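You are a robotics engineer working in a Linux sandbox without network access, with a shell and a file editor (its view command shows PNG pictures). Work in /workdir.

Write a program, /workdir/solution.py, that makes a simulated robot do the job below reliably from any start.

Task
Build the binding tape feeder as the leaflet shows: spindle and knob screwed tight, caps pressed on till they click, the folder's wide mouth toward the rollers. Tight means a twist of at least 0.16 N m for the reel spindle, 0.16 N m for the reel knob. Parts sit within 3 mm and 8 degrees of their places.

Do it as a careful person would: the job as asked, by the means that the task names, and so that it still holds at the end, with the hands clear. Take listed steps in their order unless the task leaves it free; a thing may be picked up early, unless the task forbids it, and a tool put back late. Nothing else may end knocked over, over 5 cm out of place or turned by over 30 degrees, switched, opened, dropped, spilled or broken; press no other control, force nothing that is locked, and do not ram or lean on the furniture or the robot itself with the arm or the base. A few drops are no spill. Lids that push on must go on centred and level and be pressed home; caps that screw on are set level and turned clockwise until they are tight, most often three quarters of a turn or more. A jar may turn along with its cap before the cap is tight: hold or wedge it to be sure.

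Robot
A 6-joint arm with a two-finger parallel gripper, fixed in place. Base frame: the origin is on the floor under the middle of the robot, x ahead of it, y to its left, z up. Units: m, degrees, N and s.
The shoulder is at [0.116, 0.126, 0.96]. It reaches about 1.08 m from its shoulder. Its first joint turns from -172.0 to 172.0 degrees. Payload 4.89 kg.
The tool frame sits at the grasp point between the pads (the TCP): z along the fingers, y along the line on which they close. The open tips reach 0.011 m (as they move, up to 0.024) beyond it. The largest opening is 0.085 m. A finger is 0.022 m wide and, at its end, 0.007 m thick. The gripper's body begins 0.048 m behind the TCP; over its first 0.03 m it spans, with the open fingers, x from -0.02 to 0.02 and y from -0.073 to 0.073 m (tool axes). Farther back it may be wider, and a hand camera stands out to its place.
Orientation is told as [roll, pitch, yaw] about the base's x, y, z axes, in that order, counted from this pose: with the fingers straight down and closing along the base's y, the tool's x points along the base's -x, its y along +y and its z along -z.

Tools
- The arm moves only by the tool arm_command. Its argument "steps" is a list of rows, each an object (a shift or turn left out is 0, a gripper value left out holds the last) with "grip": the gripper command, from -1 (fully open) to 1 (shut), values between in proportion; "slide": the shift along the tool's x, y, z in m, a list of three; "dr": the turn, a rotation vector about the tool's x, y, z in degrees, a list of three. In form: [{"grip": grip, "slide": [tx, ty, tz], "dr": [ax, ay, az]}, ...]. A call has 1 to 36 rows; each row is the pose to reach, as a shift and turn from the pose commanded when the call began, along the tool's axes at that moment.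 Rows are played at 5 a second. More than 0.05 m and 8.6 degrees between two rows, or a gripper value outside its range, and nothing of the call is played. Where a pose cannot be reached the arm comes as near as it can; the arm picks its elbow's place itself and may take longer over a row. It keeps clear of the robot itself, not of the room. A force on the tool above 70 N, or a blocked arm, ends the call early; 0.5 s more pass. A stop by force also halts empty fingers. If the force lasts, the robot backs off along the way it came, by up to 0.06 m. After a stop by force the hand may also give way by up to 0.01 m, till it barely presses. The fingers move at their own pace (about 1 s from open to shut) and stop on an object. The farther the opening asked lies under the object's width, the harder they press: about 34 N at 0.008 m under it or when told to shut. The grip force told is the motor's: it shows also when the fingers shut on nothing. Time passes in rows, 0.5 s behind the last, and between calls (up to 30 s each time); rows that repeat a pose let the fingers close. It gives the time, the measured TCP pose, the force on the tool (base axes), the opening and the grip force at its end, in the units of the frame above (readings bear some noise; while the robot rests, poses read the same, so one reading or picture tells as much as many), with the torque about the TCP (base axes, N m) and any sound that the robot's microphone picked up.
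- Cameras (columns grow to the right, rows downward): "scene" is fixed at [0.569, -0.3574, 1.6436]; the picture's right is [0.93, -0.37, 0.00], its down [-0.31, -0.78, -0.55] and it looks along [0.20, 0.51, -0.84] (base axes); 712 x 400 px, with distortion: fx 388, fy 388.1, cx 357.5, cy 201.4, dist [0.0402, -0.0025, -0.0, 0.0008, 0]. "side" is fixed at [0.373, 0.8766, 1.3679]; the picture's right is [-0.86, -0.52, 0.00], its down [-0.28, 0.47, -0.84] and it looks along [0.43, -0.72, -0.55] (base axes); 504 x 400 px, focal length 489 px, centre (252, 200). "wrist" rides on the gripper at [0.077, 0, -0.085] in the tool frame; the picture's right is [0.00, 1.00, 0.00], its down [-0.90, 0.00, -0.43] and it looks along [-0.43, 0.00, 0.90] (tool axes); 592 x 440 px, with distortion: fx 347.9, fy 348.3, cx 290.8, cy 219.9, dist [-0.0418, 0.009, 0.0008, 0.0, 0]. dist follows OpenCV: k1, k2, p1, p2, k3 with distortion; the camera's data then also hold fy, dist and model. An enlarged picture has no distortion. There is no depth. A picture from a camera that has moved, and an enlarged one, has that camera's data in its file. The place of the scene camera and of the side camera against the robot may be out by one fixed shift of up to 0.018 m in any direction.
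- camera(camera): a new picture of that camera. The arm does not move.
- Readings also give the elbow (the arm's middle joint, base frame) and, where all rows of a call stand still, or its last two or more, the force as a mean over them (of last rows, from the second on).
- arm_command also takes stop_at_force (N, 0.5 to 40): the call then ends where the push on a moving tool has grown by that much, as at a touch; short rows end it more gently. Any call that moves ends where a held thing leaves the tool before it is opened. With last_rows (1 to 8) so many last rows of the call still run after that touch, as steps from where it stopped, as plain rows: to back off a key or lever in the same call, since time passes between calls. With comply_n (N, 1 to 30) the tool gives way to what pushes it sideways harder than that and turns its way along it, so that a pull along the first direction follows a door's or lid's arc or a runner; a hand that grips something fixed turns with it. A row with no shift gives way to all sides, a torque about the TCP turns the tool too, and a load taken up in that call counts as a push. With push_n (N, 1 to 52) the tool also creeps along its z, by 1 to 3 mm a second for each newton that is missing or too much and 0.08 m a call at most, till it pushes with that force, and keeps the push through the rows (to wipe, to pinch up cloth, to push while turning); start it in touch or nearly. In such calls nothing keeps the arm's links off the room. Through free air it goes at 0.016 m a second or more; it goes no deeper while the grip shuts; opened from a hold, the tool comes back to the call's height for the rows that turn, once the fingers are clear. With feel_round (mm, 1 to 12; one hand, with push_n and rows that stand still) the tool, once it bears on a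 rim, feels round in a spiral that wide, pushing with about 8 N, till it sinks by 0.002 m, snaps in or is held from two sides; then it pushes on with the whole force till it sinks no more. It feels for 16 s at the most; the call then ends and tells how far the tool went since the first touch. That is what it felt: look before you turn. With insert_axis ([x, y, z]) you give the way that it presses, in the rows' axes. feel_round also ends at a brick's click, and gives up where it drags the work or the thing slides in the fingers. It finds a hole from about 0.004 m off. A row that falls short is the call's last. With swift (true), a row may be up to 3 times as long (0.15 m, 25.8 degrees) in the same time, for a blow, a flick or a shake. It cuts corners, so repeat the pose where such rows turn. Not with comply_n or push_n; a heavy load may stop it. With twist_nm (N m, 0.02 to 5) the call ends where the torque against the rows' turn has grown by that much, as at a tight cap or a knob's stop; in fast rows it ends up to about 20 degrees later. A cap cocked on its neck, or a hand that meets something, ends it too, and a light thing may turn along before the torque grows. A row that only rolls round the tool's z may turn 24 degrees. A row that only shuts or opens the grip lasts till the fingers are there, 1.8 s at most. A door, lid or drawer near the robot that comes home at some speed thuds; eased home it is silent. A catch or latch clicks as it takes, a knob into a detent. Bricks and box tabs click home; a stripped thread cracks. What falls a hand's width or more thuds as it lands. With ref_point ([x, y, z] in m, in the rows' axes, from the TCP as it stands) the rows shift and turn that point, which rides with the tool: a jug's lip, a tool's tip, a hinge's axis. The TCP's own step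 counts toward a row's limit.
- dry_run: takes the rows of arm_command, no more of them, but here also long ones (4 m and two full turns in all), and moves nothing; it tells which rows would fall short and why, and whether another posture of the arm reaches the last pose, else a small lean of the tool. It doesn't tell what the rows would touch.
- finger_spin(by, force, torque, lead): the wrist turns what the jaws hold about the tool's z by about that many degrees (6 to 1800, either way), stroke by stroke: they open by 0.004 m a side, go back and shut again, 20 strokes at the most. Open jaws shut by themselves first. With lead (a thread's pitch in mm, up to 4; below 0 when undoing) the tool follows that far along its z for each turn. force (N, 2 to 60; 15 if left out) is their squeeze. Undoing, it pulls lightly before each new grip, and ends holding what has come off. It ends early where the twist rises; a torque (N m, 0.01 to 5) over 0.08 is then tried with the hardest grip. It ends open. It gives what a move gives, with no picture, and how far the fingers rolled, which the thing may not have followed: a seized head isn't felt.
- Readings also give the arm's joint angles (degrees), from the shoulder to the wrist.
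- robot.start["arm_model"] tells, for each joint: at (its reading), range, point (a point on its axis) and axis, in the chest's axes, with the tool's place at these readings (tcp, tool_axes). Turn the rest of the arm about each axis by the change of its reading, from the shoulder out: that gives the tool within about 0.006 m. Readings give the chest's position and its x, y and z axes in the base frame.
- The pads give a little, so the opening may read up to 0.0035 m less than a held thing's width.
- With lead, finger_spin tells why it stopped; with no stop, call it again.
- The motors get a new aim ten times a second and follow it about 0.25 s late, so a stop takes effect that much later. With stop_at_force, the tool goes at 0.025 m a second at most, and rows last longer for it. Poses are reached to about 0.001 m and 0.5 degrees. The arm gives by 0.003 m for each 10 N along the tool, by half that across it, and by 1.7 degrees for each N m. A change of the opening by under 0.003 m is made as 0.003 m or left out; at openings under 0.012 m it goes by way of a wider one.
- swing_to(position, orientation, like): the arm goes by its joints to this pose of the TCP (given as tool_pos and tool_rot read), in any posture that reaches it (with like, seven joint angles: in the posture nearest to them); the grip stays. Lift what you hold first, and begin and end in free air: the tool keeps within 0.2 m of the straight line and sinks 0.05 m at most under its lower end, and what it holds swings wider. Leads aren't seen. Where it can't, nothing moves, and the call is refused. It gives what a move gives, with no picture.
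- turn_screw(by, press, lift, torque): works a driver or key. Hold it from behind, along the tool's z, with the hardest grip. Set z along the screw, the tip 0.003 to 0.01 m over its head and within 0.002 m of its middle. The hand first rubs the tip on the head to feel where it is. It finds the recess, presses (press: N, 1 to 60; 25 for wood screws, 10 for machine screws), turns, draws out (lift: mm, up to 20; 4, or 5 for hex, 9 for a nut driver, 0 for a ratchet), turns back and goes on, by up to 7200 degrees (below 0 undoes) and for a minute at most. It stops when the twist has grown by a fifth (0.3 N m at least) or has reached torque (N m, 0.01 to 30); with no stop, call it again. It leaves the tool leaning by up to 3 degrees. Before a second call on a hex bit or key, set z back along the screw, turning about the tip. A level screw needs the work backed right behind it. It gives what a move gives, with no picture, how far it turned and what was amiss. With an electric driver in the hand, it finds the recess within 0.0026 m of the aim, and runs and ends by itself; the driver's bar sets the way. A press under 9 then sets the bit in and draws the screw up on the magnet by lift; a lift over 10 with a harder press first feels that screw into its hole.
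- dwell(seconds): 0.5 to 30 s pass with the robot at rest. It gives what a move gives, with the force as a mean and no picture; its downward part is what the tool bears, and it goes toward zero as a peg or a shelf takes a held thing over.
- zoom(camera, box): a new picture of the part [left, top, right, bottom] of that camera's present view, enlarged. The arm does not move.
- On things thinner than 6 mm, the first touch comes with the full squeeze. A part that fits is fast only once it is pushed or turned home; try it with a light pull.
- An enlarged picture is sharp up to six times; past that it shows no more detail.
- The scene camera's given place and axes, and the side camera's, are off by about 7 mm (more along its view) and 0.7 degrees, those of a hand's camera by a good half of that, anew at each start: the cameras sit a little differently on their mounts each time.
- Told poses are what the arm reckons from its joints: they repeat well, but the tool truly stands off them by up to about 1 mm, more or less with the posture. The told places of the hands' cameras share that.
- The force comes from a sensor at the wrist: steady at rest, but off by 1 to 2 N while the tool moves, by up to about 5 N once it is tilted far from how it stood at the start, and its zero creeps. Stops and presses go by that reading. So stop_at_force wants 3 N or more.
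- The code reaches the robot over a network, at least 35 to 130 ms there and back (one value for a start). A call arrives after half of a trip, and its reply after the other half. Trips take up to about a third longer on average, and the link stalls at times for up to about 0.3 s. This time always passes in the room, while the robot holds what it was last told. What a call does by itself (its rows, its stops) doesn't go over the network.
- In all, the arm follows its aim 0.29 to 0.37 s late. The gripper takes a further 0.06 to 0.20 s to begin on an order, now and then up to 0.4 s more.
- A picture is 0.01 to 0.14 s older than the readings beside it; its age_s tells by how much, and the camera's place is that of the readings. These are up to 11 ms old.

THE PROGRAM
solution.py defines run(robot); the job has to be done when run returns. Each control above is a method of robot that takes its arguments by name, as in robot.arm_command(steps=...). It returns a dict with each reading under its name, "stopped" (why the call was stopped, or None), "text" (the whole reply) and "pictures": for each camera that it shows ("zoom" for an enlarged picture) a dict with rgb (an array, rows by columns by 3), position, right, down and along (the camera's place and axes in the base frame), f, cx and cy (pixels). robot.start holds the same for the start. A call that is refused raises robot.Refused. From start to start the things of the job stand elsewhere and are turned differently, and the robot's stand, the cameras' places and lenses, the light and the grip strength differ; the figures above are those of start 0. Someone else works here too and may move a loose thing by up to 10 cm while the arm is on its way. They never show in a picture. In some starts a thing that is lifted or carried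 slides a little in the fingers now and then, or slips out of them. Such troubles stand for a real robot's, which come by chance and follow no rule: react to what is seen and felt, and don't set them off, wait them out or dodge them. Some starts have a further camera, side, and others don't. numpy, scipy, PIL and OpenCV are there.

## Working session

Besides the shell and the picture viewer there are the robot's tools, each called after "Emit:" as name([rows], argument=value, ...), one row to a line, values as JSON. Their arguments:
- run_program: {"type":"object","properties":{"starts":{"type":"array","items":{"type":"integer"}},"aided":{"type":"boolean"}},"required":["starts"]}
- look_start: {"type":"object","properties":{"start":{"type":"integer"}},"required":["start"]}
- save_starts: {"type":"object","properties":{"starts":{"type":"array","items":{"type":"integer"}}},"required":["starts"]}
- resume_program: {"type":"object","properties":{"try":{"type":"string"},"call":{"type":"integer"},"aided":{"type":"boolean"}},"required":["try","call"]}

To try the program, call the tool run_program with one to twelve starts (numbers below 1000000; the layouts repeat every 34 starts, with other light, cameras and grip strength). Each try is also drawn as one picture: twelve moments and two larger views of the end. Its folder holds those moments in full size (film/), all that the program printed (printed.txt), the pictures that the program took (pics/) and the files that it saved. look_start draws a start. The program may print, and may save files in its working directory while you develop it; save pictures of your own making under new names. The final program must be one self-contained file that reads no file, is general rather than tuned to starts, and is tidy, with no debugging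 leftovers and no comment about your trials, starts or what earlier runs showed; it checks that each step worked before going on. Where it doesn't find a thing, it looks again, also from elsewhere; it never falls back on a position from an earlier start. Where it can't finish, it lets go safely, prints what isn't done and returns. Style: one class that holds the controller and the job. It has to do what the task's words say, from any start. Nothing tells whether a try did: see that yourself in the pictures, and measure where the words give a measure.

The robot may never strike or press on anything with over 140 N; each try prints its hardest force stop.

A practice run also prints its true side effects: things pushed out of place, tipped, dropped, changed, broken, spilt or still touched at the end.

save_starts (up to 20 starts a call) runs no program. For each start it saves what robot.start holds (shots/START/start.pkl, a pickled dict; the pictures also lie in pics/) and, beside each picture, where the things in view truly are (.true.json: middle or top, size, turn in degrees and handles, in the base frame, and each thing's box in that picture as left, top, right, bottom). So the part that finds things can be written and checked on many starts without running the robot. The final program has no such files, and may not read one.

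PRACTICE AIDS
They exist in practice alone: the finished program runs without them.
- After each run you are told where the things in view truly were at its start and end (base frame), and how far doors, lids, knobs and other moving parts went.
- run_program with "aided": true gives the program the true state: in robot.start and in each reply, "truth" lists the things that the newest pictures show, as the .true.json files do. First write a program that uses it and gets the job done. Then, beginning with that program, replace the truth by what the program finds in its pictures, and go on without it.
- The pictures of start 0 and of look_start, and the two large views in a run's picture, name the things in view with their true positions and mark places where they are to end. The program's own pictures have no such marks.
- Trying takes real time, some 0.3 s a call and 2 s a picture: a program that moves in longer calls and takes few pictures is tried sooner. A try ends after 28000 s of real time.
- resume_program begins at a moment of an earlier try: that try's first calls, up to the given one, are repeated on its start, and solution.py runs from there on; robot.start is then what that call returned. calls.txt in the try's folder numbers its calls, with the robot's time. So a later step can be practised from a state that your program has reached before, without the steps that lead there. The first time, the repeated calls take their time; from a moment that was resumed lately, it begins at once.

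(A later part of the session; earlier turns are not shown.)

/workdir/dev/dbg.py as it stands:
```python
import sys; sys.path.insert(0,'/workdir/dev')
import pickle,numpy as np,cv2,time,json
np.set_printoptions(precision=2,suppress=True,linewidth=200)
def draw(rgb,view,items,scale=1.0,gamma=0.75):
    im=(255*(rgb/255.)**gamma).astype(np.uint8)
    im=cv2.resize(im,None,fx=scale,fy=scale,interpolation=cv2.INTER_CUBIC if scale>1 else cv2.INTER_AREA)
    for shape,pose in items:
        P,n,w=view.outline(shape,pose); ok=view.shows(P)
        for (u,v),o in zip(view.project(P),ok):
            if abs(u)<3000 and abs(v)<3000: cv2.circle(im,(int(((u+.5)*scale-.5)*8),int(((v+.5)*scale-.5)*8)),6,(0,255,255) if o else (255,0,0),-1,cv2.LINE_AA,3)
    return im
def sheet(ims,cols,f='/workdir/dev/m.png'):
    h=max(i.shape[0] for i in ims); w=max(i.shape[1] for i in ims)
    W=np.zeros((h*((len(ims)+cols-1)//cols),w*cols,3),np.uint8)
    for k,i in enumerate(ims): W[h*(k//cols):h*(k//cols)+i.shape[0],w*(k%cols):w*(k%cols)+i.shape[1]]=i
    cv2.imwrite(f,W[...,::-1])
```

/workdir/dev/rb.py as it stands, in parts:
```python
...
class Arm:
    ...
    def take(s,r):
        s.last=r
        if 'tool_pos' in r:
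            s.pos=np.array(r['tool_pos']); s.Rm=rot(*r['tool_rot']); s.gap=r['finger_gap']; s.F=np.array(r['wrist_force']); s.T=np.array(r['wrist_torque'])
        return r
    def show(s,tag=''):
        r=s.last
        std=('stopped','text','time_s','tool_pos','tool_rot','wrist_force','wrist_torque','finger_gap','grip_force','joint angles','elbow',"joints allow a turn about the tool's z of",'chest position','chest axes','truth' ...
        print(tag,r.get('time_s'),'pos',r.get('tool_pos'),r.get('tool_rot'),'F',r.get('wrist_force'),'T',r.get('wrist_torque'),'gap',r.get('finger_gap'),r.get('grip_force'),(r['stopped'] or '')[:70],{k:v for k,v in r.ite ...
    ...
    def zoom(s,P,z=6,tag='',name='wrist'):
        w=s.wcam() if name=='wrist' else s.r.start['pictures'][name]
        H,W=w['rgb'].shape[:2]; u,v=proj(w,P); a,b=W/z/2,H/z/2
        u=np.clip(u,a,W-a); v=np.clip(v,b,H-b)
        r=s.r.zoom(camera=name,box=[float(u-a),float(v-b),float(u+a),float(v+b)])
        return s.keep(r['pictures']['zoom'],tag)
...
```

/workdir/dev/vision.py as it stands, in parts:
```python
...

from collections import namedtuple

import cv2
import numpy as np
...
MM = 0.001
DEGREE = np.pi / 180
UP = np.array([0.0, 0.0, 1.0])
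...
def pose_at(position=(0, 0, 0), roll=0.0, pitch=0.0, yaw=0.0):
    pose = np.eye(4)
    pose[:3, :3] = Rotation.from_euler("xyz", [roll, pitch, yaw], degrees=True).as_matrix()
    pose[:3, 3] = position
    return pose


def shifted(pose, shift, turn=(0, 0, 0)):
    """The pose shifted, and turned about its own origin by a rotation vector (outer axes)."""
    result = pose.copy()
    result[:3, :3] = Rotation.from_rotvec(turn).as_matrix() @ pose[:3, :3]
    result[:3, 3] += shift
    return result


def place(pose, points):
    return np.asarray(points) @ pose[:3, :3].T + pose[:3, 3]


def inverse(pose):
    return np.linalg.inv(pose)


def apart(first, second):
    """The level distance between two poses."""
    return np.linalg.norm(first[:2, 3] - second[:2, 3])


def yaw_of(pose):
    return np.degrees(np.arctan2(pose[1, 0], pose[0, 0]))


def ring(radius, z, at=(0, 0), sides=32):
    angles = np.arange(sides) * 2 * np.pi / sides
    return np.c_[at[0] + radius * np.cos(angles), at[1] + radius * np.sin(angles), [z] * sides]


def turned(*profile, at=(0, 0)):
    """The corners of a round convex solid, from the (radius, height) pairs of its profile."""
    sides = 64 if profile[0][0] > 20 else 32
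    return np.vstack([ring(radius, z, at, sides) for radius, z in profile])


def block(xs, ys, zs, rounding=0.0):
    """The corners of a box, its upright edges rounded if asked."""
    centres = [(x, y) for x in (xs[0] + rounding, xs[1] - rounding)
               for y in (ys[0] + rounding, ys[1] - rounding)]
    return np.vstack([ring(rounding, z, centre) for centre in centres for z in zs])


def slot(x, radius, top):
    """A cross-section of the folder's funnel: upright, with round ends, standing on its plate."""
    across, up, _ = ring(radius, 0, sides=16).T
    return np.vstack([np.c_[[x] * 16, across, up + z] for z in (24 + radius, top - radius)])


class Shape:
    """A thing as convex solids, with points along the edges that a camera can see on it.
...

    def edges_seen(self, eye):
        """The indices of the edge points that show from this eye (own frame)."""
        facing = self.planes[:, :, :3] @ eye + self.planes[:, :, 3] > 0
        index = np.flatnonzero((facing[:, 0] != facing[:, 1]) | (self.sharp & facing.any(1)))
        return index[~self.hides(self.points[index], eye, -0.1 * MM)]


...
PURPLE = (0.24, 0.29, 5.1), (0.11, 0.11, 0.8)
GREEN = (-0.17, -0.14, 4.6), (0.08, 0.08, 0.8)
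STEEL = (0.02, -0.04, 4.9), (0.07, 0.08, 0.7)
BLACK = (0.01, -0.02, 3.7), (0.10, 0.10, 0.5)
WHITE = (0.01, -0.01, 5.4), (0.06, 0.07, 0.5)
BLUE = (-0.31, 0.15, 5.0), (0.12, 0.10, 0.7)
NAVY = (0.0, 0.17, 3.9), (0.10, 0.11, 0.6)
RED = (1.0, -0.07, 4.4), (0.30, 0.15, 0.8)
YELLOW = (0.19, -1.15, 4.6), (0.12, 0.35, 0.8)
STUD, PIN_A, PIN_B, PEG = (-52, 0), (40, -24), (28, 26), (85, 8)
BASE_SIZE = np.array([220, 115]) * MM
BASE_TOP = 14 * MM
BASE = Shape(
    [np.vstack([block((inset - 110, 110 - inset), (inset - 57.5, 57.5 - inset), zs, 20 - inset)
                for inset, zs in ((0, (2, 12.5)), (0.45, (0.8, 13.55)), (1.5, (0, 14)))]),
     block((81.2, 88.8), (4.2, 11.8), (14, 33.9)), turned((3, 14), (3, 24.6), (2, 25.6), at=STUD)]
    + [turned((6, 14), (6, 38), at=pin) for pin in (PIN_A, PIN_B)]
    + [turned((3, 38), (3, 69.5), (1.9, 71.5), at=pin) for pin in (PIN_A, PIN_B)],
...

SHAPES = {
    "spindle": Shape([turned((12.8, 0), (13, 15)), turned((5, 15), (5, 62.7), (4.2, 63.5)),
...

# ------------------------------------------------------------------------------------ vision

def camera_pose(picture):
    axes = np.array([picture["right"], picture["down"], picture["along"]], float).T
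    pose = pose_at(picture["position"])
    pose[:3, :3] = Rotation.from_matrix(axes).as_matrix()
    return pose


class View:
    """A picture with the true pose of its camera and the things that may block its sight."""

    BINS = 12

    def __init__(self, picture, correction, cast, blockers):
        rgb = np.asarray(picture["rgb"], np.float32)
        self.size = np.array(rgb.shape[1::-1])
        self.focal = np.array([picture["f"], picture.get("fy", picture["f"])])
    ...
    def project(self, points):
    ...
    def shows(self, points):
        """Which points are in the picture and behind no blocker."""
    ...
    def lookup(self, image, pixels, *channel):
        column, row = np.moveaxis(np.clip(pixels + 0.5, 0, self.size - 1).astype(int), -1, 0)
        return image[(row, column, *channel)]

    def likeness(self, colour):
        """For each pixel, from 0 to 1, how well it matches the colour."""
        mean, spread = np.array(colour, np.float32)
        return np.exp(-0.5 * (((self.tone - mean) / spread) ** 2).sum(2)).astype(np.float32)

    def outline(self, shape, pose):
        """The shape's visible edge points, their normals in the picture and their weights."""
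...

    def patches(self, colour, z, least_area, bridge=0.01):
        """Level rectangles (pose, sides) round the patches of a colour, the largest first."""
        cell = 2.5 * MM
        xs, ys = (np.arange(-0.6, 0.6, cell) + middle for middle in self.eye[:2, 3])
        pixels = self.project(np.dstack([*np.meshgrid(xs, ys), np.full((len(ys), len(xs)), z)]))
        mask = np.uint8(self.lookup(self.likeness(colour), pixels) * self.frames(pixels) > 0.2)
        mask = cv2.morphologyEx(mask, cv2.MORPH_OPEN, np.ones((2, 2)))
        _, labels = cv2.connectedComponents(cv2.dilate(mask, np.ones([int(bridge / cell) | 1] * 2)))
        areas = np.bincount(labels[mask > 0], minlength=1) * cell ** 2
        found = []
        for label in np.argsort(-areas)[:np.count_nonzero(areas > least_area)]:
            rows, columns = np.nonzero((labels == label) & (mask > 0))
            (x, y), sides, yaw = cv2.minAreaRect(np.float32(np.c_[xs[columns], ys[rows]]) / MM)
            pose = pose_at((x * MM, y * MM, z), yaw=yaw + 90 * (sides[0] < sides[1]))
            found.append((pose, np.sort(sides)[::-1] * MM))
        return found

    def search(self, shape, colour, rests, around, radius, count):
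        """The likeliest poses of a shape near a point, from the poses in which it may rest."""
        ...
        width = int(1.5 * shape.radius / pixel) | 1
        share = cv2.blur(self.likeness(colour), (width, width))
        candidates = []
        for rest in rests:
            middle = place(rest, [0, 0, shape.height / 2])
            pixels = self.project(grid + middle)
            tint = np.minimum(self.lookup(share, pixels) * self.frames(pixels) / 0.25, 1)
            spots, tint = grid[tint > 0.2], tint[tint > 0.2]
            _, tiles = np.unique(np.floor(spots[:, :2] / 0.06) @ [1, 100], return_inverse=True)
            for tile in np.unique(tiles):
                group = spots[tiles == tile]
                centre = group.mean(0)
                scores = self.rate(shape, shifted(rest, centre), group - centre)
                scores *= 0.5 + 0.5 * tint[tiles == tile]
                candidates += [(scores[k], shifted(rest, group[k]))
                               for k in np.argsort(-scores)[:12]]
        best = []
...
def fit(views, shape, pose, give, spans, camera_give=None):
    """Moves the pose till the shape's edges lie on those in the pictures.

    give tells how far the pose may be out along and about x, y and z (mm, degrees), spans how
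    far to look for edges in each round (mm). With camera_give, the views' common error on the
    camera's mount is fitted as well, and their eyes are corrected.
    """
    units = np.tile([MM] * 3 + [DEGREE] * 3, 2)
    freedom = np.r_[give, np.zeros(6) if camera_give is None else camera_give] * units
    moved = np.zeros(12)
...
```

```bash
cd /workdir; python3 - <<'E'
s=open('dev/vision.py').read()
a=s.index('SHAPES = {'); b=s.index('# ------------------------------------------------------------------------------------ vision')
s=s[:a]+'''# A part's width between the jaws, and the heights above its foot between which they may hold it.
Part = namedtuple("Part", "name count colour width low high shape")
SPINDLE = Part("spindle", 1, STEEL, 26, 6, 15, Shape(
    [turned((12.8, 0), (13, 15)), turned((5, 15), (5, 62.7), (4.2, 63.5)),
     turned((3, 63.5), (3, 73), (2, 74))]))
BUSH = Part("bush", 1, RED, 24, 1.5, 8, Shape(
    [turned((12, 0), (12, 7.4), (11.4, 8))], [ring(5.4, 8), ring(11.7, 7.7)]))
LOWER_DISC = Part("lower disc", 1, WHITE, 24, 5, 20, Shape(
    [turned((52, 0.3), (52, 2.3)), turned((12, 2.3), (12, 20), (9, 23))], [ring(5.3, 23)]))
ROLL = Part("tape roll", 1, NAVY, 58, 4, 20, Shape(
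    [turned((28.9, 0), (28.9, 20))], [ring(12.6, 20), ring(14.2, 20)]))
UPPER_DISC = Part("upper disc", 1, BLUE, 24, 4, 14.5, Shape(
    [turned((52, 0.3), (52, 2.3)), turned((12, 2.3), (12, 14.3), (11.3, 15))],
    [ring(5.3, 15), ring(11.7, 14.7)]))
KNOB = Part("knob", 1, BLACK, 30, 3, 15, Shape(
    [turned((14, 0), (14.9, 1), (14.5, 13.5), (13.3, 16), (9, 17))]))
ROLLER = Part("roller", 2, STEEL, 18, 8, 26, Shape(
    [turned((9.4, 0.2), (9.5, 1.6)), turned((8, 1.6), (8, 24.5)), turned((9.4, 24.5), (9.4, 25.8))],
    [ring(3.3, 26)]))
CAP = Part("cap", 2, YELLOW, 14, 2, 9, Shape(
    [turned((7, 0), (7, 9), (5, 10.1), (2, 10.9))], [ring(7, 9)]))
FOLDER = Part("folder", 1, STEEL, 16.8, 5, 22, Shape(
    [block((-8.4, 8.4), (-8.4, 8.4), (0, 22), 2), block((-19.9, 23.9), (-8.3, 8.3), (22.1, 23.9)),
     np.vstack([slot(-22, 5.2, 49), slot(-7, 5, 43), slot(16, 2.2, 33.5)]),
     np.vstack([slot(4, 3.1, 36.3), slot(26, 2.2, 34)])]))
PARTS = SPINDLE, BUSH, LOWER_DISC, ROLL, UPPER_DISC, KNOB, ROLLER, CAP, FOLDER
POST = Part("post", 0, STEEL, 12, 19, 38, None)

# The leaflet's steps: where on the base, the heights of that post's top and of the part's seat.
Step = namedtuple("Step", "part site top seat fixing")
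STEPS = [
    Step(SPINDLE, STUD, 25.6, 14, "screw"),
    Step(BUSH, STUD, 88, 29, None),
    Step(LOWER_DISC, STUD, 88, 37, None),
    Step(ROLL, STUD, 88, 39.4, None),
    Step(UPPER_DISC, STUD, 88, 60, None),
    Step(KNOB, STUD, 88, 77.5, "screw"),
    Step(ROLLER, PIN_A, 71.5, 38, None),
    Step(ROLLER, PIN_B, 71.5, 38, None),
    Step(CAP, PIN_A, 71.5, 65.4, "press"),
    Step(CAP, PIN_B, 71.5, 65.4, "press"),
    Step(FOLDER, PEG, 34, 14, None),
]


'''+s[b:]
s=s.replace('''    def edges_seen(self, eye):''','''    def distance(self, points):
        """About how far the nearest of the points (own frame) is from the solids."""
        return min((points @ planes[:, :3].T + planes[:, 3]).max(1).min(initial=1.0)
                   for planes in self.solids)

    def edges_seen(self, eye):''')
s=s.replace('''    def patches(self''','''    def belief(self, part, pose):
        """From 0 to 1, how well both the edges and the colour speak for the part at this pose."""
        points = self.outline(part.shape, pose)[0]
        points = points[self.shows(points)]
        if len(points) < 8:
            return 0.0
        mask = np.zeros(self.size[::-1], np.uint8)
        cv2.fillConvexPoly(mask, cv2.convexHull(np.int32(self.project(points))), 1)
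        share = likeness(self.tone[mask > 0], part.colour).mean()
        return self.support(part.shape, pose) * min(1, share / (0.1 if part.colour is STEEL else 0.25))

    def patches(self''')
s=s.replace('''    def likeness(self, colour):
        """For each pixel, from 0 to 1, how well it matches the colour."""
        mean, spread = np.array(colour, np.float32)
        return np.exp(-0.5 * (((self.tone - mean) / spread) ** 2).sum(2)).astype(np.float32)

''','')
s=s.replace('self.likeness(colour)','likeness(self.tone, colour)')
s=s.replace('''class View:''','''def likeness(tones, colour):
    """For each pixel's tone, from 0 to 1, how well it matches the colour."""
    mean, spread = colour
    return np.float32(np.exp(-0.5 * (((tones - mean) / spread) ** 2).sum(-1)))


class View:''')
s=s.replace('spots[:, :2] / 0.06','spots[:, :2] / 0.1')
s=s.replace('from collections import namedtuple\n','from collections import namedtuple\nfrom functools import lru_cache\n')
open('dev/vision.py','w').write(s)
E
cat > dev/job.py <<'E'


# ------------------------------------------------------------------------------------- robot

FINGERS_DOWN = np.diag([-1.0, 1.0, -1.0, 1.0])
SHOULDER = np.array([0.06, 0.0, 0.96])
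MOST_STRETCH = 0.80     # from the shoulder to the wrist; the straight arm has 0.817
MOST_ROLL = 160         # of the last joint, either way
FULL_OPENING = 0.085
FREE_HEIGHT = 0.11      # above the table, where the fingertips clear every part
LEAD = 1 * MM           # of both threads
TWIST = 0.24            # N m, well over the 0.16 that counts as tight


def tool_at(position=(0, 0, 0), roll=0.0, pitch=0.0, yaw=0.0):
    return pose_at(position, roll, pitch, yaw) @ FINGERS_DOWN


def heading(tool):
    """The first joint's angle at this pose of the tool."""
    wrist = tool[:3, 3] - 0.242 * tool[:3, 2] - SHOULDER
    return np.degrees(np.arctan2(wrist[1], wrist[0])
                      - np.arcsin(min(1.0, 0.134 / np.hypot(*wrist[:2]))))


def overreach(tool):
    """How much farther than is comfortable the arm has to stretch for this pose."""
    side = pose_at(yaw=heading(tool))[:3, 1]
    link = np.cross(tool[:3, 2], side)
    wrist = tool[:3, 3] - 0.242 * tool[:3, 2] - 0.1 * link / np.linalg.norm(link) - 0.134 * side
    return np.linalg.norm(wrist - SHOULDER) - MOST_STRETCH


def angles_of(tool):
    """Roll, pitch and yaw of the tool, the yaw within the last joint's turn."""
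    roll, pitch, yaw = Rotation.from_matrix((tool @ FINGERS_DOWN)[:3, :3]).as_euler("xyz", True)
    return np.array([roll, pitch, (yaw - heading(tool) + 180) % 360 - 180 + heading(tool)])


def wrist_roll(tool):
    return angles_of(tool)[2] - heading(tool)


def tip_length(gap):
    """How far the fingertips reach beyond the TCP at this opening."""
    return 0.011 + 0.94 * (np.sqrt(0.05715 ** 2 - (gap / 2 - 0.0049) ** 2) - 0.04304)


@lru_cache(maxsize=None)
def hand(gap):
    """The gripper and its camera in the tool frame, at an opening in whole mm."""
    tip, half = tip_length(gap * MM) / MM, gap / 2
    solids = [block((-38, 38), (-73, 73), (-150, -48)), block((20, 100), (-25, 25), (-125, -90))]
    for side in (-1, 1):
        for depth, thickness, start, end in ((11, 8, 0, 15), (11, 14, 15, 34), (18, 38, 34, 72)):
            solids.append(block((-depth, depth), sorted((side * half, side * (half + thickness))),
                                (tip - end, tip - start)))
    return Shape(solids, spacing=20)


class Setback(Exception):
    """A step didn't work; it may be tried again."""


class FeederBuilder:
    """The controller and the job."""

    def __init__(self, robot):
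        self.robot = robot
        self.held = self.in_hand = self.origin = None
        self.take(robot.start)
        self.aim = self.tool
        self.lens = robot.camera(camera="wrist")["pictures"]["wrist"]
        self.mount = inverse(self.tool) @ camera_pose(self.lens)
        self.correction, self.cast = np.eye(4), np.zeros(3)
        self.base = None
        self.trays = []
        self.loose = {part.name: [] for part in PARTS}
        self.done = []

    # ---- moving

    def take(self, reply):
        """Notes a reply's readings, and notices a part that has left the fingers."""
        self.reply = reply
        self.tool = tool_at(reply["tool_pos"], *reply["tool_rot"])
        self.gap = reply["finger_gap"]
        if reply.get("stopped"):
            self.aim = self.tool
        if self.held and self.gap < (self.held.width - 5) * MM:
            part, self.held = self.held, None
            self.loose[part.name].insert(0, pose_at((*self.tool[:2, 3], self.table)))
            raise Setback(f"the {part.name} slipped out of the fingers")
        return bool(reply.get("stopped"))

    def follow(self, path, **options):
        """Takes the tool through the poses; tells whether it was stopped on the way."""
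        while path:
            steps = [inverse(self.aim) @ pose for pose in path[:36]]
            turns = Rotation.from_matrix([step[:3, :3] for step in steps])
            count = max(1, np.count_nonzero(np.cumsum(turns.magnitude() > 125 * DEGREE) == 0))
            rows = [{"slide": step[:3, 3].tolist(), "dr": turn.tolist()}
                    for step, turn in zip(steps[:count], turns.as_rotvec(degrees=True))]
            self.aim, path = path[count - 1], path[count:]
            if self.take(self.robot.arm_command(steps=rows, **options)):
                return True
        return False

    def line(self, start, goal, pace):
        """The poses on the way between two poses, kept within the arm's reach."""
        first, last = (np.r_[pose[:3, 3], angles_of(pose)] for pose in (start, goal))
        count = np.ceil(max(np.linalg.norm((last - first)[:3]) / pace,
                            np.linalg.norm((last - first)[3:]) / 7, 1e-6))
        path = [tool_at(row[:3], *row[3:]) for row in np.linspace(first, last, int(count) + 1)[1:]]
        return [shifted(pose, -max(0, overreach(pose) - 0.008) * pose_at(yaw=heading(pose))[:3, 0])
                for pose in path]

    def move(self, goal, pace=0.04, **options):
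        return self.follow(self.line(self.aim, goal, pace), **options)

    def lowest(self, tool):
        """The height of the lowest point of the hand and what it holds, at this pose."""
        points = hand(round(self.gap / MM)).points
        if self.held:
            points = np.vstack([points, place(self.in_hand, self.held.shape.points)])
        return place(tool, points)[:, 2].min()

    def travel(self, goal):
        """Goes up, over whatever stands on the way, and down to the goal."""
        start, path = self.aim, []
        ends = [start, goal]
        if self.base is not None:
            ends = [shifted(end, max(0, self.table + FREE_HEIGHT - self.lowest(end)) * UP)
                    for end in ends]
        for waypoint in (*ends, goal):
            if not np.allclose(waypoint, start, atol=1e-5):
                path += self.line(start, waypoint, 0.025 if self.held else 0.04)
            start = waypoint
        if self.follow(path + [goal]):
            raise Setback("the arm was stopped on its way")

    def settle_aim(self):
        """Commands the present aim outright, since a stopped call leaves it slightly unsure."""
        self.take(self.robot.swing_to(position=self.aim[:3, 3].tolist(),
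                                      orientation=((angles_of(self.aim) + 180) % 360 - 180).tolist(),
                                      like=self.reply["joint angles"]))

    def jaws(self, opening):
        grip = float(np.clip(1 - 2 * opening / FULL_OPENING, -1, 1))
        self.take(self.robot.arm_command(steps=[{"grip": grip}, {"grip": grip}]))

    def rise(self):
        self.move(shifted(self.aim, max(0, self.table + FREE_HEIGHT - self.lowest(self.aim)) * UP),
                  0.02)

    # ---- looking

    @property
    def table(self):
        return self.base[2, 3]

    def view(self, points=None, margin=0.01):
        """A wrist picture; enlarged on the points, if there are any."""
        if points is None:
            picture = self.robot.camera(camera="wrist")["pictures"]["wrist"]
        else:
            local = place(inverse(self.tool @ self.mount @ self.correction), points)
            depth = np.maximum(local[:, 2:], 0.02)
            size = np.array(self.lens["rgb"].shape[1::-1])
            low, high = (np.clip(pick((local[:, :2] + pad) / depth, axis=0) * self.lens["f"]
                                 + (self.lens["cx"], self.lens["cy"]), 0, size)
                         for pick, pad in ((np.min, -margin), (np.max, margin)))
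            half = size / 2 * np.clip(((high - low) / size).max(), 0.2, 0.9)
            middle = np.clip((low + high) / 2, half, size - half)
            box = np.r_[middle - half, middle + half].tolist()
            picture = self.robot.zoom(camera="wrist", box=box)["pictures"]["zoom"]
        self.tool = camera_pose(picture) @ inverse(self.mount)
        return View(picture, self.correction, self.cast, [(hand(round(self.gap / MM)), self.tool)])

    def look_at(self, point, height=0.21, yaw=0, pitch=0):
        """Points the camera at the point from this height, leaning out as far as reach needs."""
        bearing = np.degrees(np.arctan2(point[1], point[0] - SHOULDER[0]))
        for lean in range(pitch, -50, -5):
            tool = tool_at(yaw=bearing + yaw, pitch=lean)
            eye = tool @ self.mount
            tool[:3, 3] = point + eye[:3, 2] * height / eye[2, 2] - eye[:3, 3]
            if overreach(tool) < 0:
                return self.travel(tool)
        raise Setback("a place to look from is out of reach")

    def seat_of(self, step, height=None):
        return self.base @ pose_at(np.array([*step.site, step.seat if height is None else height]) * MM)

    def mounted(self):
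        return [(step.part.shape, self.seat_of(step)) for step in self.done]

    def fit_base(self, view, guess, give, spans):
        """Fits the base, as far as it is built, to one view; returns the support and the pose."""
        others, known = view.blockers, self.base
        self.base = guess
        view.blockers = others + self.mounted() + (
            [(self.held.shape, self.tool @ self.in_hand)] if self.held else [])
        pose = fit([view], BASE, guess, give, spans)
        support = view.support(BASE, pose)
        view.blockers, self.base = others, known
        return support, pose

    def spot_base(self, view):
        """Looks for the base anywhere in the view. At first, its size tells the table's height."""
        eye, first = view.eye[:3, 3], self.base is None
        level = eye[2] - 0.5 if first else self.table + BASE_TOP
        fits = [(0.0, None)]
        for rectangle, sides in view.patches(PURPLE, level, 0.002, 0.03)[:3]:
            if first:
                rectangle[:3, 3] = eye + (rectangle[:3, 3] - eye) * BASE_SIZE[0] / sides[0]
            for turn in (0, 180):
                guess = rectangle @ pose_at(-BASE_TOP * UP, yaw=turn)
                fits.append(self.fit_base(view, guess, (10, 10, 10 * first, 0, 0, 5),
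                                          (12, 8, 5, 3, 2, 1)))
        support, pose = max(fits, key=lambda result: result[0])
        if support > 0.55:
            self.base = pose
        return support > 0.55

    def find_base(self):
        """Finds the base in a wide view, looking from further places till it shows."""
        if self.base is not None:
            for yaw, height in ((0, 0.3), (-60, 0.3), (60, 0.4)):
                self.look_at(self.base[:3, 3], height, yaw)
                if self.spot_base(self.view()):
                    return
        for bearing in (10, -25, 45, -60, 80):
            self.travel(pose_at(SHOULDER, yaw=bearing) @ tool_at((0.57, 0, 0.24), pitch=-8))
            if self.spot_base(self.view()):
                return
        raise Setback("the base isn't to be seen")

    def track_base(self):
        """Measures the base anew from here; tells whether it still was where it had been."""
        view = self.view(place(self.base, BASE.points))
        support, pose = self.fit_base(view, self.base, (3, 3, 0, 0, 0, 2), (5, 3, 1.5, 1, 0.6))
        if support > 0.55:
            self.base = pose
        elif not self.spot_base(self.view()):
            self.find_base()
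        return support > 0.55

    def calibrate(self):
        """Learns how the camera sits on its mount, and its colour cast, from views of the base."""
        for _ in range(4):
            views = []
            for aside, *how in ((0, 0.33, 0, 0), (0, 0.21, -75, 0), (0, 0.21, 75, 0),
                                (0, 0.17, 0, -25), (-0.07, 0.21, 0, 0), (0.07, 0.21, 0, 0)):
                self.look_at(place(self.base, [aside, 0, BASE_TOP]), *how)
                views.append(self.view(place(self.base, BASE.points), 0.015))
            before = views[0].eye
            pose = fit(views, BASE, self.base, (10, 10, 10, 0, 0, 3),
                       (12, 10, 8, 6, 4, 3, 2, 1.5, 1, 1, 0.7, 0.7, 0.5, 0.5), (5, 5, 8, 0.6, 0.6, 0.6))
            if min(view.support(BASE, pose) for view in views) > 0.6:
                self.base = pose
                self.correction = self.correction @ inverse(before) @ views[0].eye
                tones = views[0].lookup(views[0].tone, views[0].project(place(pose, ring(40, 14) * MM)))
                self.cast += (np.median(tones, 0) - PURPLE[0]) * [1, 1, 0]
                return
            self.find_base()
        raise Setback("the views of the base don't agree")

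    def rests(self, part):
        """The poses in which a loose part may lie, with its foot's middle over the origin."""
        return [pose_at(yaw=yaw) for yaw in (range(0, 360, 12) if part is FOLDER else [0])]

    def give(self, part, along=(3, 3, 3)):
        return (*along, 0, 0, 8 * (part is FOLDER))

    def sightings(self, view, part, around, radius):
        """Where the view shows this part loose: (belief, pose) pairs, the surest first."""
        found = []
        for pose in view.search(part.shape, part.colour, self.rests(part), around, radius, 6):
            pose = fit([view], part.shape, pose, self.give(part, (3, 3, 2)), (3, 2, 1))
            if not any(step.part is part and apart(pose, self.seat_of(step)) < 0.05
                       for step in self.done):
                found.append((view.belief(part, pose), pose))
        return sorted((item for item in found if item[0] > 0.45), key=lambda item: -item[0])

    def survey(self):
        """Finds the trays, and the parts on them."""
        self.look_at(self.base[:3, 3], 0.55)
        sightings = {part.name: [] for part in PARTS}
        for tray, _ in self.view().patches(GREEN, self.table + MAT, 0.01)[:2]:
            self.look_at(tray[:3, 3], 0.32)
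            view = self.view()
            for tray, sides in view.patches(GREEN, self.table + MAT, 0.03)[:1]:
                self.trays.append((tray, sides))
            for part in PARTS:
                sightings[part.name] += self.sightings(view, part, tray[:3, 3], 0.18)
        for part in PARTS:
            poses = self.loose[part.name]
            for _, pose in sorted(sightings[part.name], key=lambda item: -item[0]):
                if len(poses) < part.count and all(apart(pose, other) > 0.012 for other in poses):
                    poses.append(pose)

    def confirm(self, part, first, guesses):
        """Checks sightings from a second side, which also tells their height."""
        self.look_at(guesses[0][:3, 3], yaw=40)
        views = [first, self.view(place(guesses[0], part.shape.points), 0.02)]
        best = 0.0, None
        for rise in np.array([0, -5, 9, 20, 35, 50]) * MM:
            for guess in guesses:
                ray = place(guess, [0, 0, part.shape.height / 2]) - first.eye[:3, 3]
                pose = fit(views, part.shape, shifted(guess, ray * rise / ray[2]), self.give(part),
                           (3, 2, 1, 0.6))
                best = max(best, (np.mean([view.belief(part, pose) for view in views]), pose),
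                           key=lambda item: item[0])
            if best[0] > 0.7:
                break
        return best[1] if best[0] > 0.55 else None

    def find(self, part):
        """The pose of a loose part: looked for where it last was, then farther around."""
        known = self.loose[part.name]
        places = [(pose[:3, 3], 0.21, 0.13) for pose in known[:1]]
        places += [(pose[:3, 3], 0.33, 0.25) for pose in known + [self.base] + [
            tray for tray, _ in self.trays]]
        for point, height, radius in places:
            point = np.r_[point[:2], self.table + MAT]
            self.look_at(point, height, -40)
            view = self.view()
            guesses = [pose for _, pose in self.sightings(view, part, point, radius)]
            while guesses:
                same = [pose for pose in guesses if apart(pose, guesses[0]) < 0.012]
                guesses = [pose for pose in guesses if apart(pose, guesses[0]) >= 0.012]
                pose = self.confirm(part, view, same)
                if pose is not None:
                    known.sort(key=lambda other: apart(other, pose))
                    known[:1] = [pose]
                    return pose
        raise Setback(f"the {part.name} isn't to be seen")

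    # ---- taking and carrying

    def obstacles(self, near, spare):
        """Points on everything known near a place, but for those within spare of it."""
        things = [(BASE, self.base)] + self.mounted() + [
            (part.shape, pose) for part in PARTS for pose in self.loose[part.name]
            if apart(pose, near) > 0.005]
        clouds = [place(pose, shape.points[::2]) for shape, pose in things]
        for tray, sides in self.trays:
            corners = (sides / 2 + 0.003) * [(-1, -1), (1, -1), (1, 1), (-1, 1), (-1, -1)]
            rim = np.linspace(corners[:-1], corners[1:], 60).reshape(-1, 2)
            clouds.append(place(tray, np.c_[rim, [TRAY_RIM] * len(rim)]))
        points = np.vstack(clouds)
        distance = np.linalg.norm(points[:, :2] - near[:2, 3], axis=1)
        return points[(distance < 0.14) & (distance > spare)]

    def easiest(self, options, opening, points, lift):
        """Of the (cost, tool pose) options, the best one that is in reach and clear of things."""
        shape, best = hand(round(opening / MM)), (np.inf, None)
        for cost, tool in sorted(options, key=lambda option: option[0]):
            if (cost < best[0] and abs(wrist_roll(tool)) < MOST_ROLL and overreach(tool) < 0
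                    and overreach(shifted(tool, lift * UP)) < 0.008):
                room = shape.distance(place(inverse(tool), points))
                if room > -2 * MM:
                    best = min(best, (cost + 30 * max(0, 6 - room / MM), tool), key=lambda o: o[0])
        return best[1]

    def plan_grasp(self, part, pose, opening, spare=0.0):
        """The tool's pose for holding an upright part: as straight down as reach allows."""
        yaws = yaw_of(pose) + np.array([0, 180]) if part is FOLDER else range(0, 360, 10)
        options = []
        for lean in range(0, 50, 5):
            tips = part.low + 11 * np.sin(lean * DEGREE)
            crossing = (tips + part.high) / 2
            depth = (crossing - tips) * MM / np.cos(lean * DEGREE) - tip_length(part.width * MM)
            for yaw in yaws if tips < part.high - 2 else ():
                for pitch in {-lean, lean}:
                    tool = tool_at(pose[:3, 3] + crossing * MM * UP, pitch=pitch, yaw=yaw)
                    tool = shifted(tool, depth * tool[:3, 2])
                    options.append((10 * lean + 0.3 * abs(wrist_roll(tool)), tool))
        tool = self.easiest(options, opening, self.obstacles(pose, spare), FREE_HEIGHT)
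        if tool is None:
            raise Setback(f"there is no way to get at the {part.name}")
        return tool

    def measure(self, part, pose, give, spans):
        """Fits a part to an enlarged picture from here; returns the support and the pose."""
        view = self.view(place(pose, part.shape.points))
        pose = fit([view], part.shape, pose, give, spans)
        return view.support(part.shape, pose), pose

    def pick(self, part, pose):
        """Grips the part, and measures how it sits in the hand."""
        opening = (part.width + 18) * MM
        grasp = self.plan_grasp(part, pose, opening)
        above = (part.shape.height + 0.012 - part.low * MM) * UP
        self.travel(shifted(grasp, above))
        self.settle_aim()
        support, seen = self.measure(part, pose, self.give(part, (2, 2, 0)), (3, 1.5, 0.8, 0.5))
        if support < 0.5:
            raise Setback(f"the {part.name} is no longer where it was")
        grasp = shifted(grasp, seen[:3, 3] - pose[:3, 3])
        self.jaws(opening)
        self.move(shifted(grasp, above))
        if self.move(grasp, 0.003, stop_at_force=6):
            raise Setback(f"the fingers met something on their way to the {part.name}")
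        self.jaws(0)
        if abs(self.gap / MM - part.width + 1) > 4:
            raise Setback(f"the fingers missed the {part.name}")
        support, seen = self.measure(part, seen, self.give(part, (2, 2, 0)), (2, 1, 0.6, 0.4))
        self.held, self.in_hand, self.origin = part, inverse(self.tool) @ seen, seen
        self.loose[part.name] = [other for other in self.loose[part.name]
                                 if apart(other, pose) > 0.012]

    def plan_mount(self, step):
        """The tool's pose with the held part on its seat."""
        seat, options = self.seat_of(step), []
        for yaw in [0] if step.part is FOLDER else range(0, 360, 10):
            tool = seat @ pose_at(yaw=yaw) @ inverse(self.in_hand)
            wanted = 110 if step.fixing == "screw" else 0
            options.append((0.3 * abs(wrist_roll(tool) - wanted), tool))
        points = self.obstacles(seat, 6.5 * MM)
        points = points[points[:, 2] > seat[2, 3] + 0.5 * MM]
        tool = self.easiest(options, (step.part.width + 8) * MM, points,
                            (step.top - step.seat + 10) * MM)
        if tool is None:
            raise Setback(f"there is no way to bring the {step.part.name} to its place")
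        return tool

    def check_hold(self):
        part = self.held
        expected = self.tool @ self.in_hand
        support, seen = self.measure(part, expected, (2, 2, 2, 3, 3, 3 * (part is FOLDER)), (3, 2, 1, 0.6, 0.4))
        self.note("hold", support, (inverse(self.tool) @ seen - self.in_hand)[:3, 3] / MM, seen[:2, 2] / DEGREE)

    def carry(self, step):
        """Brings the held part just over its post, as the base now stands."""
        self.rise()
        for _ in range(4):
            goal = self.plan_mount(step)
            self.travel(shifted(goal, (self.table + FREE_HEIGHT - self.lowest(goal)) * UP))
            before = self.seat_of(step)
            if self.track_base() and apart(before, self.seat_of(step)) < 4 * MM:
                break
        else:
            raise Setback("the base doesn't stay in place")
        self.check_hold()
        self.move(shifted(self.plan_mount(step), (step.top - step.seat + 4) * MM * UP), 0.015)

    # ---- fitting

    def height_over_seat(self, step):
        return (self.tool @ self.in_hand - self.seat_of(step))[2, 3]

    def lower(self, step, rest):
        """Lowers the held part along its post till it is at most rest above its seat."""
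        for force in (5, 7, 10, 12):
            goal = shifted(self.aim, -(self.height_over_seat(step) + 3 * MM) * UP)
            self.move(goal, 0.0015, stop_at_force=force)
            self.note("lower", self.height_over_seat(step) / MM, (self.tool @ self.in_hand - self.seat_of(step))[:2, 3] / MM, self.reply["wrist_force"], self.reply.get("heard"))
            if self.height_over_seat(step) < rest:
                return
        raise Setback(f"the {step.part.name} doesn't go down on its post")

    def roll(self, degrees, pace, **options):
        """Turns the tool about its own axis, clockwise from above for positive degrees."""
        count = int(np.ceil(abs(degrees) / pace))
        rows = [{"dr": [0, 0, degrees * (k + 1) / count]} for k in range(count)]
        self.aim = self.aim @ pose_at(yaw=degrees)
        return self.take(self.robot.arm_command(steps=rows, **options))

    def screw(self, step):
        """Runs the held part down its thread stroke by stroke, then tightens it."""
        width = step.part.width * MM
        lowest = self.tool[2, 3] - self.height_over_seat(step)
        self.held = None
        centre = self.tool[:3, 3].copy()
        for stroke in range(14):
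            self.jaws(width - 3 * MM)
            self.move(shifted(self.aim, -np.clip(self.aim[2, 3] - lowest, 0, 0.7 * MM) * UP))
            tight = self.roll(wrist_roll(self.aim) + 110, 20, twist_nm=0.1)
            self.note("stroke", stroke, tight, wrist_roll(self.tool), (self.tool[:3, 3] - centre) / MM, self.reply["wrist_force"], self.reply["wrist_torque"], self.gap, self.reply["grip_force"], self.reply.get("heard"))
            self.jaws(width + 8 * MM)
            self.roll(wrist_roll(self.aim) - (30 if tight else 110) - 1e-3, 20)
            if tight:
                break
        self.jaws(0)
        tight = self.roll(60, 2, twist_nm=TWIST)
        self.note("tight", tight, wrist_roll(self.tool), self.reply["wrist_torque"], self.reply.get("heard"), self.reply["stopped"])
        if not tight:
            raise Setback(f"the {step.part.name} doesn't get tight")

    def press(self, step):
        """Presses the held cap down till it clicks."""
        for force in (12, 22):
            self.move(shifted(self.aim, -(self.height_over_seat(step) + 8 * MM) * UP), 0.001,
                      stop_at_force=force)
            self.note("press", self.height_over_seat(step) / MM, self.reply["wrist_force"], self.reply.get("heard"))
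            if self.reply.get("heard"):
                return
        raise Setback("the cap doesn't click")

    def let_go(self, part):
        self.held = None
        self.jaws((part.width + 10) * MM)
        self.rise()
        self.jaws(FULL_OPENING)

    def is_seated(self, step):
        self.track_base()
        seat = self.seat_of(step)
        view = self.view(place(seat, step.part.shape.points))
        view.blockers += [(BASE, self.base)] + self.mounted()
        pose = fit([view], step.part.shape, seat, self.give(step.part, (0.2, 0.2, 4)), (3, 2, 1, 0.6))
        self.note("seated", view.belief(step.part, pose), (pose - seat)[:3, 3] / MM)
        return view.belief(step.part, pose) > 0.4 and abs(pose - seat)[2, 3] < 2 * MM

    def draw_base_in(self):
        """Draws the base nearer by a post, if the hand can't stand upright over all its places."""
        for _ in range(4):
            excess = max(overreach(tool_at(self.seat_of(step, step.top + 40)[:3, 3]))
                         for step in STEPS)
            if excess < 0:
                return
            post, opening = self.base @ pose_at(np.r_[PIN_B, 0] * MM), 0.034
            grasp = self.plan_grasp(POST, post, opening, 0.01)
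            self.travel(shifted(grasp, 0.08 * UP))
            before = self.base
            if not self.track_base() or apart(before, self.base) > 3 * MM:
                continue
            self.jaws(opening)
            if not self.move(grasp, 0.004, stop_at_force=6):
                self.jaws(0)
                inward = -self.base[:3, 1] * np.sign(self.base[:3, 1] @ self.base[:3, 3])
                pull = (1.2 * excess + 0.006) * inward
                self.move(shifted(grasp, pull), 0.004, stop_at_force=25)
                self.base = shifted(self.base, pull)
            self.let_go(POST._replace(width=24))
            self.find_base()
            self.note("drawn", excess, self.base[:3, 3], yaw_of(self.base), yaw_of(before))
        raise Setback("the base stays out of reach")

    def put_back(self):
        """Frees the hand: a held part is set down where it was taken."""
        if self.held:
            part = self.held
            self.rise()
            goal = self.origin @ inverse(self.in_hand)
            self.travel(shifted(goal, 0.015 * UP))
            self.move(shifted(goal, -0.003 * UP), 0.002, stop_at_force=5)
            self.loose[part.name].insert(0, self.origin)
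            self.let_go(part)
        else:
            self.jaws(min(self.gap + 0.01, FULL_OPENING))
            self.rise()
            self.jaws(FULL_OPENING)

    # ---- the job

    def note(self, *what):
        pass

    def assemble(self, step):
        self.draw_base_in()
        self.pick(step.part, self.find(step.part))
        self.carry(step)
        self.lower(step, {"screw": 8, "press": 3, None: 1.5}[step.fixing] * MM)
        if step.fixing == "screw":
            self.screw(step)
        elif step.fixing == "press" and not self.reply.get("heard"):
            self.press(step)
        self.let_go(step.part)
        if not self.is_seated(step):
            raise Setback(f"the {step.part.name} isn't on its seat")
        self.done.append(step)

    def build(self):
        self.find_base()
        self.calibrate()
        self.survey()
        for step in STEPS:
            for _ in range(2):
                try:
                    self.assemble(step)
                    break
                except Setback as setback:
                    print(f"Trying again: {setback}.")
                    self.put_back()
            else:
                print("Not done:", step.part.name)
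                return
        self.look_at(self.base[:3, 3], 0.35)


def run(robot):
    FeederBuilder(robot).build()
E
sed -i 's/^BASE_TOP = 14 \* MM/BASE_TOP = 14 * MM\nMAT, TRAY_RIM = 5 * MM, 8 * MM     # a tray'"'"'s mat over the table, its rim over the mat/' dev/vision.py
cat dev/vision.py dev/job.py > dev/core.py; rm dev/job.py; mv dev/vision.py dev/vision_old.py
cat > dev/wrap.py <<'E'
"""Logging wrapper for development."""
import sys, time, pickle, traceback, functools
import numpy as np, cv2
import core
np.set_printoptions(precision=2,suppress=True,linewidth=200)
def fmt(x):
    if isinstance(x,(float,np.floating)): return '%.3g'%x if abs(x)<100 else '%.1f'%x
    if isinstance(x,np.ndarray) and x.shape==(4,4): return '<%s yaw%.1f up%s>'%((x[:3,3]*1e3).round(1),core.yaw_of(x),x[:3,2].round(2))
    if isinstance(x,core.Part): return x.name
    if isinstance(x,core.Step): return x.part.name+str(x.site)
    if isinstance(x,(tuple,list)): return '('+','.join(fmt(y) for y in x)+')'
    if isinstance(x,core.View): return 'V%d'%x.n
    if isinstance(x,core.Shape): return 'shape'
    return str(x)
class Proxy:
    def __init__(s,r,log): s.r=r; s.log=log; s.n=0; s.start=r.start; s.Refused=r.Refused; s.t=0; s.pic=None; s.pics={}
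    def __getattr__(s,k):
        f=getattr(s.r,k)
        def g(**kw):
            s.n+=1
            try: r=f(**kw)
            except s.Refused as e:
                s.log('   #%d %s REFUSED %s'%(s.n,k,e)); raise
            s.t=r.get('time_s',s.t)
            if 'tool_pos' in r:
                o={a:b for a,b in kw.items() if a not in('steps','position','orientation','like')}
                s.log('   #%d t%.0f %s n%d %s pos%s rot%s F%s T%s gap%.1f/%.0f %s %s'%(s.n,s.t,k[:5],len(kw.get('steps',())),o or '',r['tool_pos'],r['tool_rot'],r['wrist_force'],r['wrist_torque'],r['finger_gap']*1e3,r['grip_force'],r.get('heard') or '',(r.get('stopped') or '')[:160]))
            else:
                s.pic=list(r['pictures'].values())[0]; s.truth=r.get('truth')
            return r
        return g
def run(robot,hook=None):
    F=open('log.txt','w')
    def log(x): F.write(x+'\n'); F.flush()
    P=Proxy(robot,log); B=core.FeederBuilder; views={}
    def trace(name):
        f=getattr(B,name)
        @functools.wraps(f)
        def g(self,*a,**k):
            t=time.process_time()
            try: r=f(self,*a,**k)
            except core.Setback as e: log('%s%s !! %s'%(name,fmt(a),e)); raise
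            log('%s%s -> %s  [%.1fs]'%(name,fmt(a[:2]),fmt(r),time.process_time()-t)); return r
        setattr(B,name,g)
    for n in 'fit_base spot_base calibrate sightings confirm find plan_grasp measure pick plan_mount assemble put_back is_seated on_post set_upright'.split():
        if hasattr(B,n): trace(n)
    v0=B.view
    def view(self,*a,**k):
        v=v0(self,*a,**k); v.n=P.n
        views[P.n]=dict({k:x for k,x in P.pic.items() if k!='rgb'},tool=self.tool,gap=self.gap,correction=self.correction,cast=self.cast.copy(),base=self.base,held=self.held and self.held.name,in_hand=self.in_hand,done=len(self.done),truth=P.truth,fits=[])
        log('   #%d view f%.0f'%(P.n,P.pic['f'])); return v
    B.view=view
    f0=core.fit
    def fit(vs,shape,pose,*a,**k):
        r=f0(vs,shape,pose,*a,**k)
        name='base' if shape is core.BASE else [p.name for p in core.PARTS if p.shape is shape][0]
        for v in vs: views[v.n]['fits'].append((name,pose,r,v.eye))
        return r
    core.fit=fit
    B.note=lambda self,*a: log('NOTE '+' '.join(fmt(x) for x in a))
    core.print=lambda *a: (log('PRINT '+' '.join(map(str,a))),print(*a))
    t=time.time()
    try:
        b=B(P)
        (hook or B.build)(b)
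    except Exception:
        log(traceback.format_exc()); print(traceback.format_exc()[-600:])
    finally:
        pickle.dump(views,open('views.pkl','wb'))
        print('sim %.0fs real %.0fs calls %d'%(P.t,time.time()-t,P.n))
E
cat > solution.py <<'E'
import sys; sys.path.insert(0,'/workdir/dev')
from wrap import run
E
cd dev && python3 -c "import core"
```

```text
(no output)
```

Emit:
run_program(starts=[15])

```text
start 15: the program ran to its end; ended at 668 s after 384 calls; force stops 0; side effects: none; picture: runs/012_start15/film.png
truly, at the start (base frame, m): feeder base middle [0.8, 0.115, 0.786], turned -85.0 degrees; nylon bush middle [0.683, -0.076, 0.759], turned -91.0 degrees; lower disc middle [0.77, 0.48, 0.767], turned -90.0 degrees; binding tape roll middle [0.67, 0.405, 0.765], turned -90.0 degrees; upper disc middle [0.77, 0.33, 0.762], turned -90.0 degrees; guide roller middle [0.781, -0.218, 0.768], turned -91.0 degrees; guide roller middle [0.78, -0.278, 0.768], turned -91.0 degrees; tape folder middle [0.682, -0.148, 0.779], turned -91.0 degrees; reel spindle middle [0.783, -0.078, 0.792], turned -91.0 degrees; reel knob middle [0.782, -0.148, 0.763], turned -91.0 degrees; roller cap middle [0.681, -0.226, 0.76], turned -91.0 degrees; roller cap middle [0.68, -0.281, 0.76], turned -91.0 degrees
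truly, at the end (base frame, m): feeder base middle [0.8, 0.115, 0.786], turned -85.0 degrees; nylon bush middle [0.795, 0.167, 0.783], turned -48.0 degrees; lower disc middle [0.796, 0.167, 0.799], turned -117.0 degrees; binding tape roll middle [0.795, 0.167, 0.8], turned -106.0 degrees; upper disc middle [0.796, 0.167, 0.818], turned -106.0 degrees; guide roller middle [0.78, 0.073, 0.801], turned -67.0 degrees; guide roller middle [0.828, 0.09, 0.801], turned -97.0 degrees; tape folder middle [0.682, -0.148, 0.779], turned -91.0 degrees; reel spindle middle [0.795, 0.167, 0.801], turned 50.0 degrees; reel knob middle [0.795, 0.167, 0.836], turned 49.0 degrees; roller cap middle [0.681, -0.228, 0.76], turned -96.0 degrees; roller cap middle [0.679, -0.282, 0.76], turned -92.0 degrees; roller tray middle [0.726, -0.182, 0.756], turned -91.0 degrees; pressing board middle [0.985, -0.245, 0.756], turned -90.0 degrees; dotted cotton piece middle [1.011, -0.265, 0.763], its own corners [[0.929, -0.172, 0.762], [0.927, -0.346, 0.766], [1.082, -0.353, 0.763], [1.085, -0.179, 0.762]], 100% lying open
truly, parts that move: sewing pedal turns from 0 (shut) to 11 (open) degrees: -0 at the start, -0 to -0 on the way, -0 at the end; iron heat dial turns from 0 (shut) to 270 (open) degrees: 0 at the start, 0 to 0 on the way, 0 at the end
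Trying again: the cap doesn't go down on its post.
Trying again: the cap doesn't go down on its post.
Not done: cap
sim 668s real 335s calls 384
```

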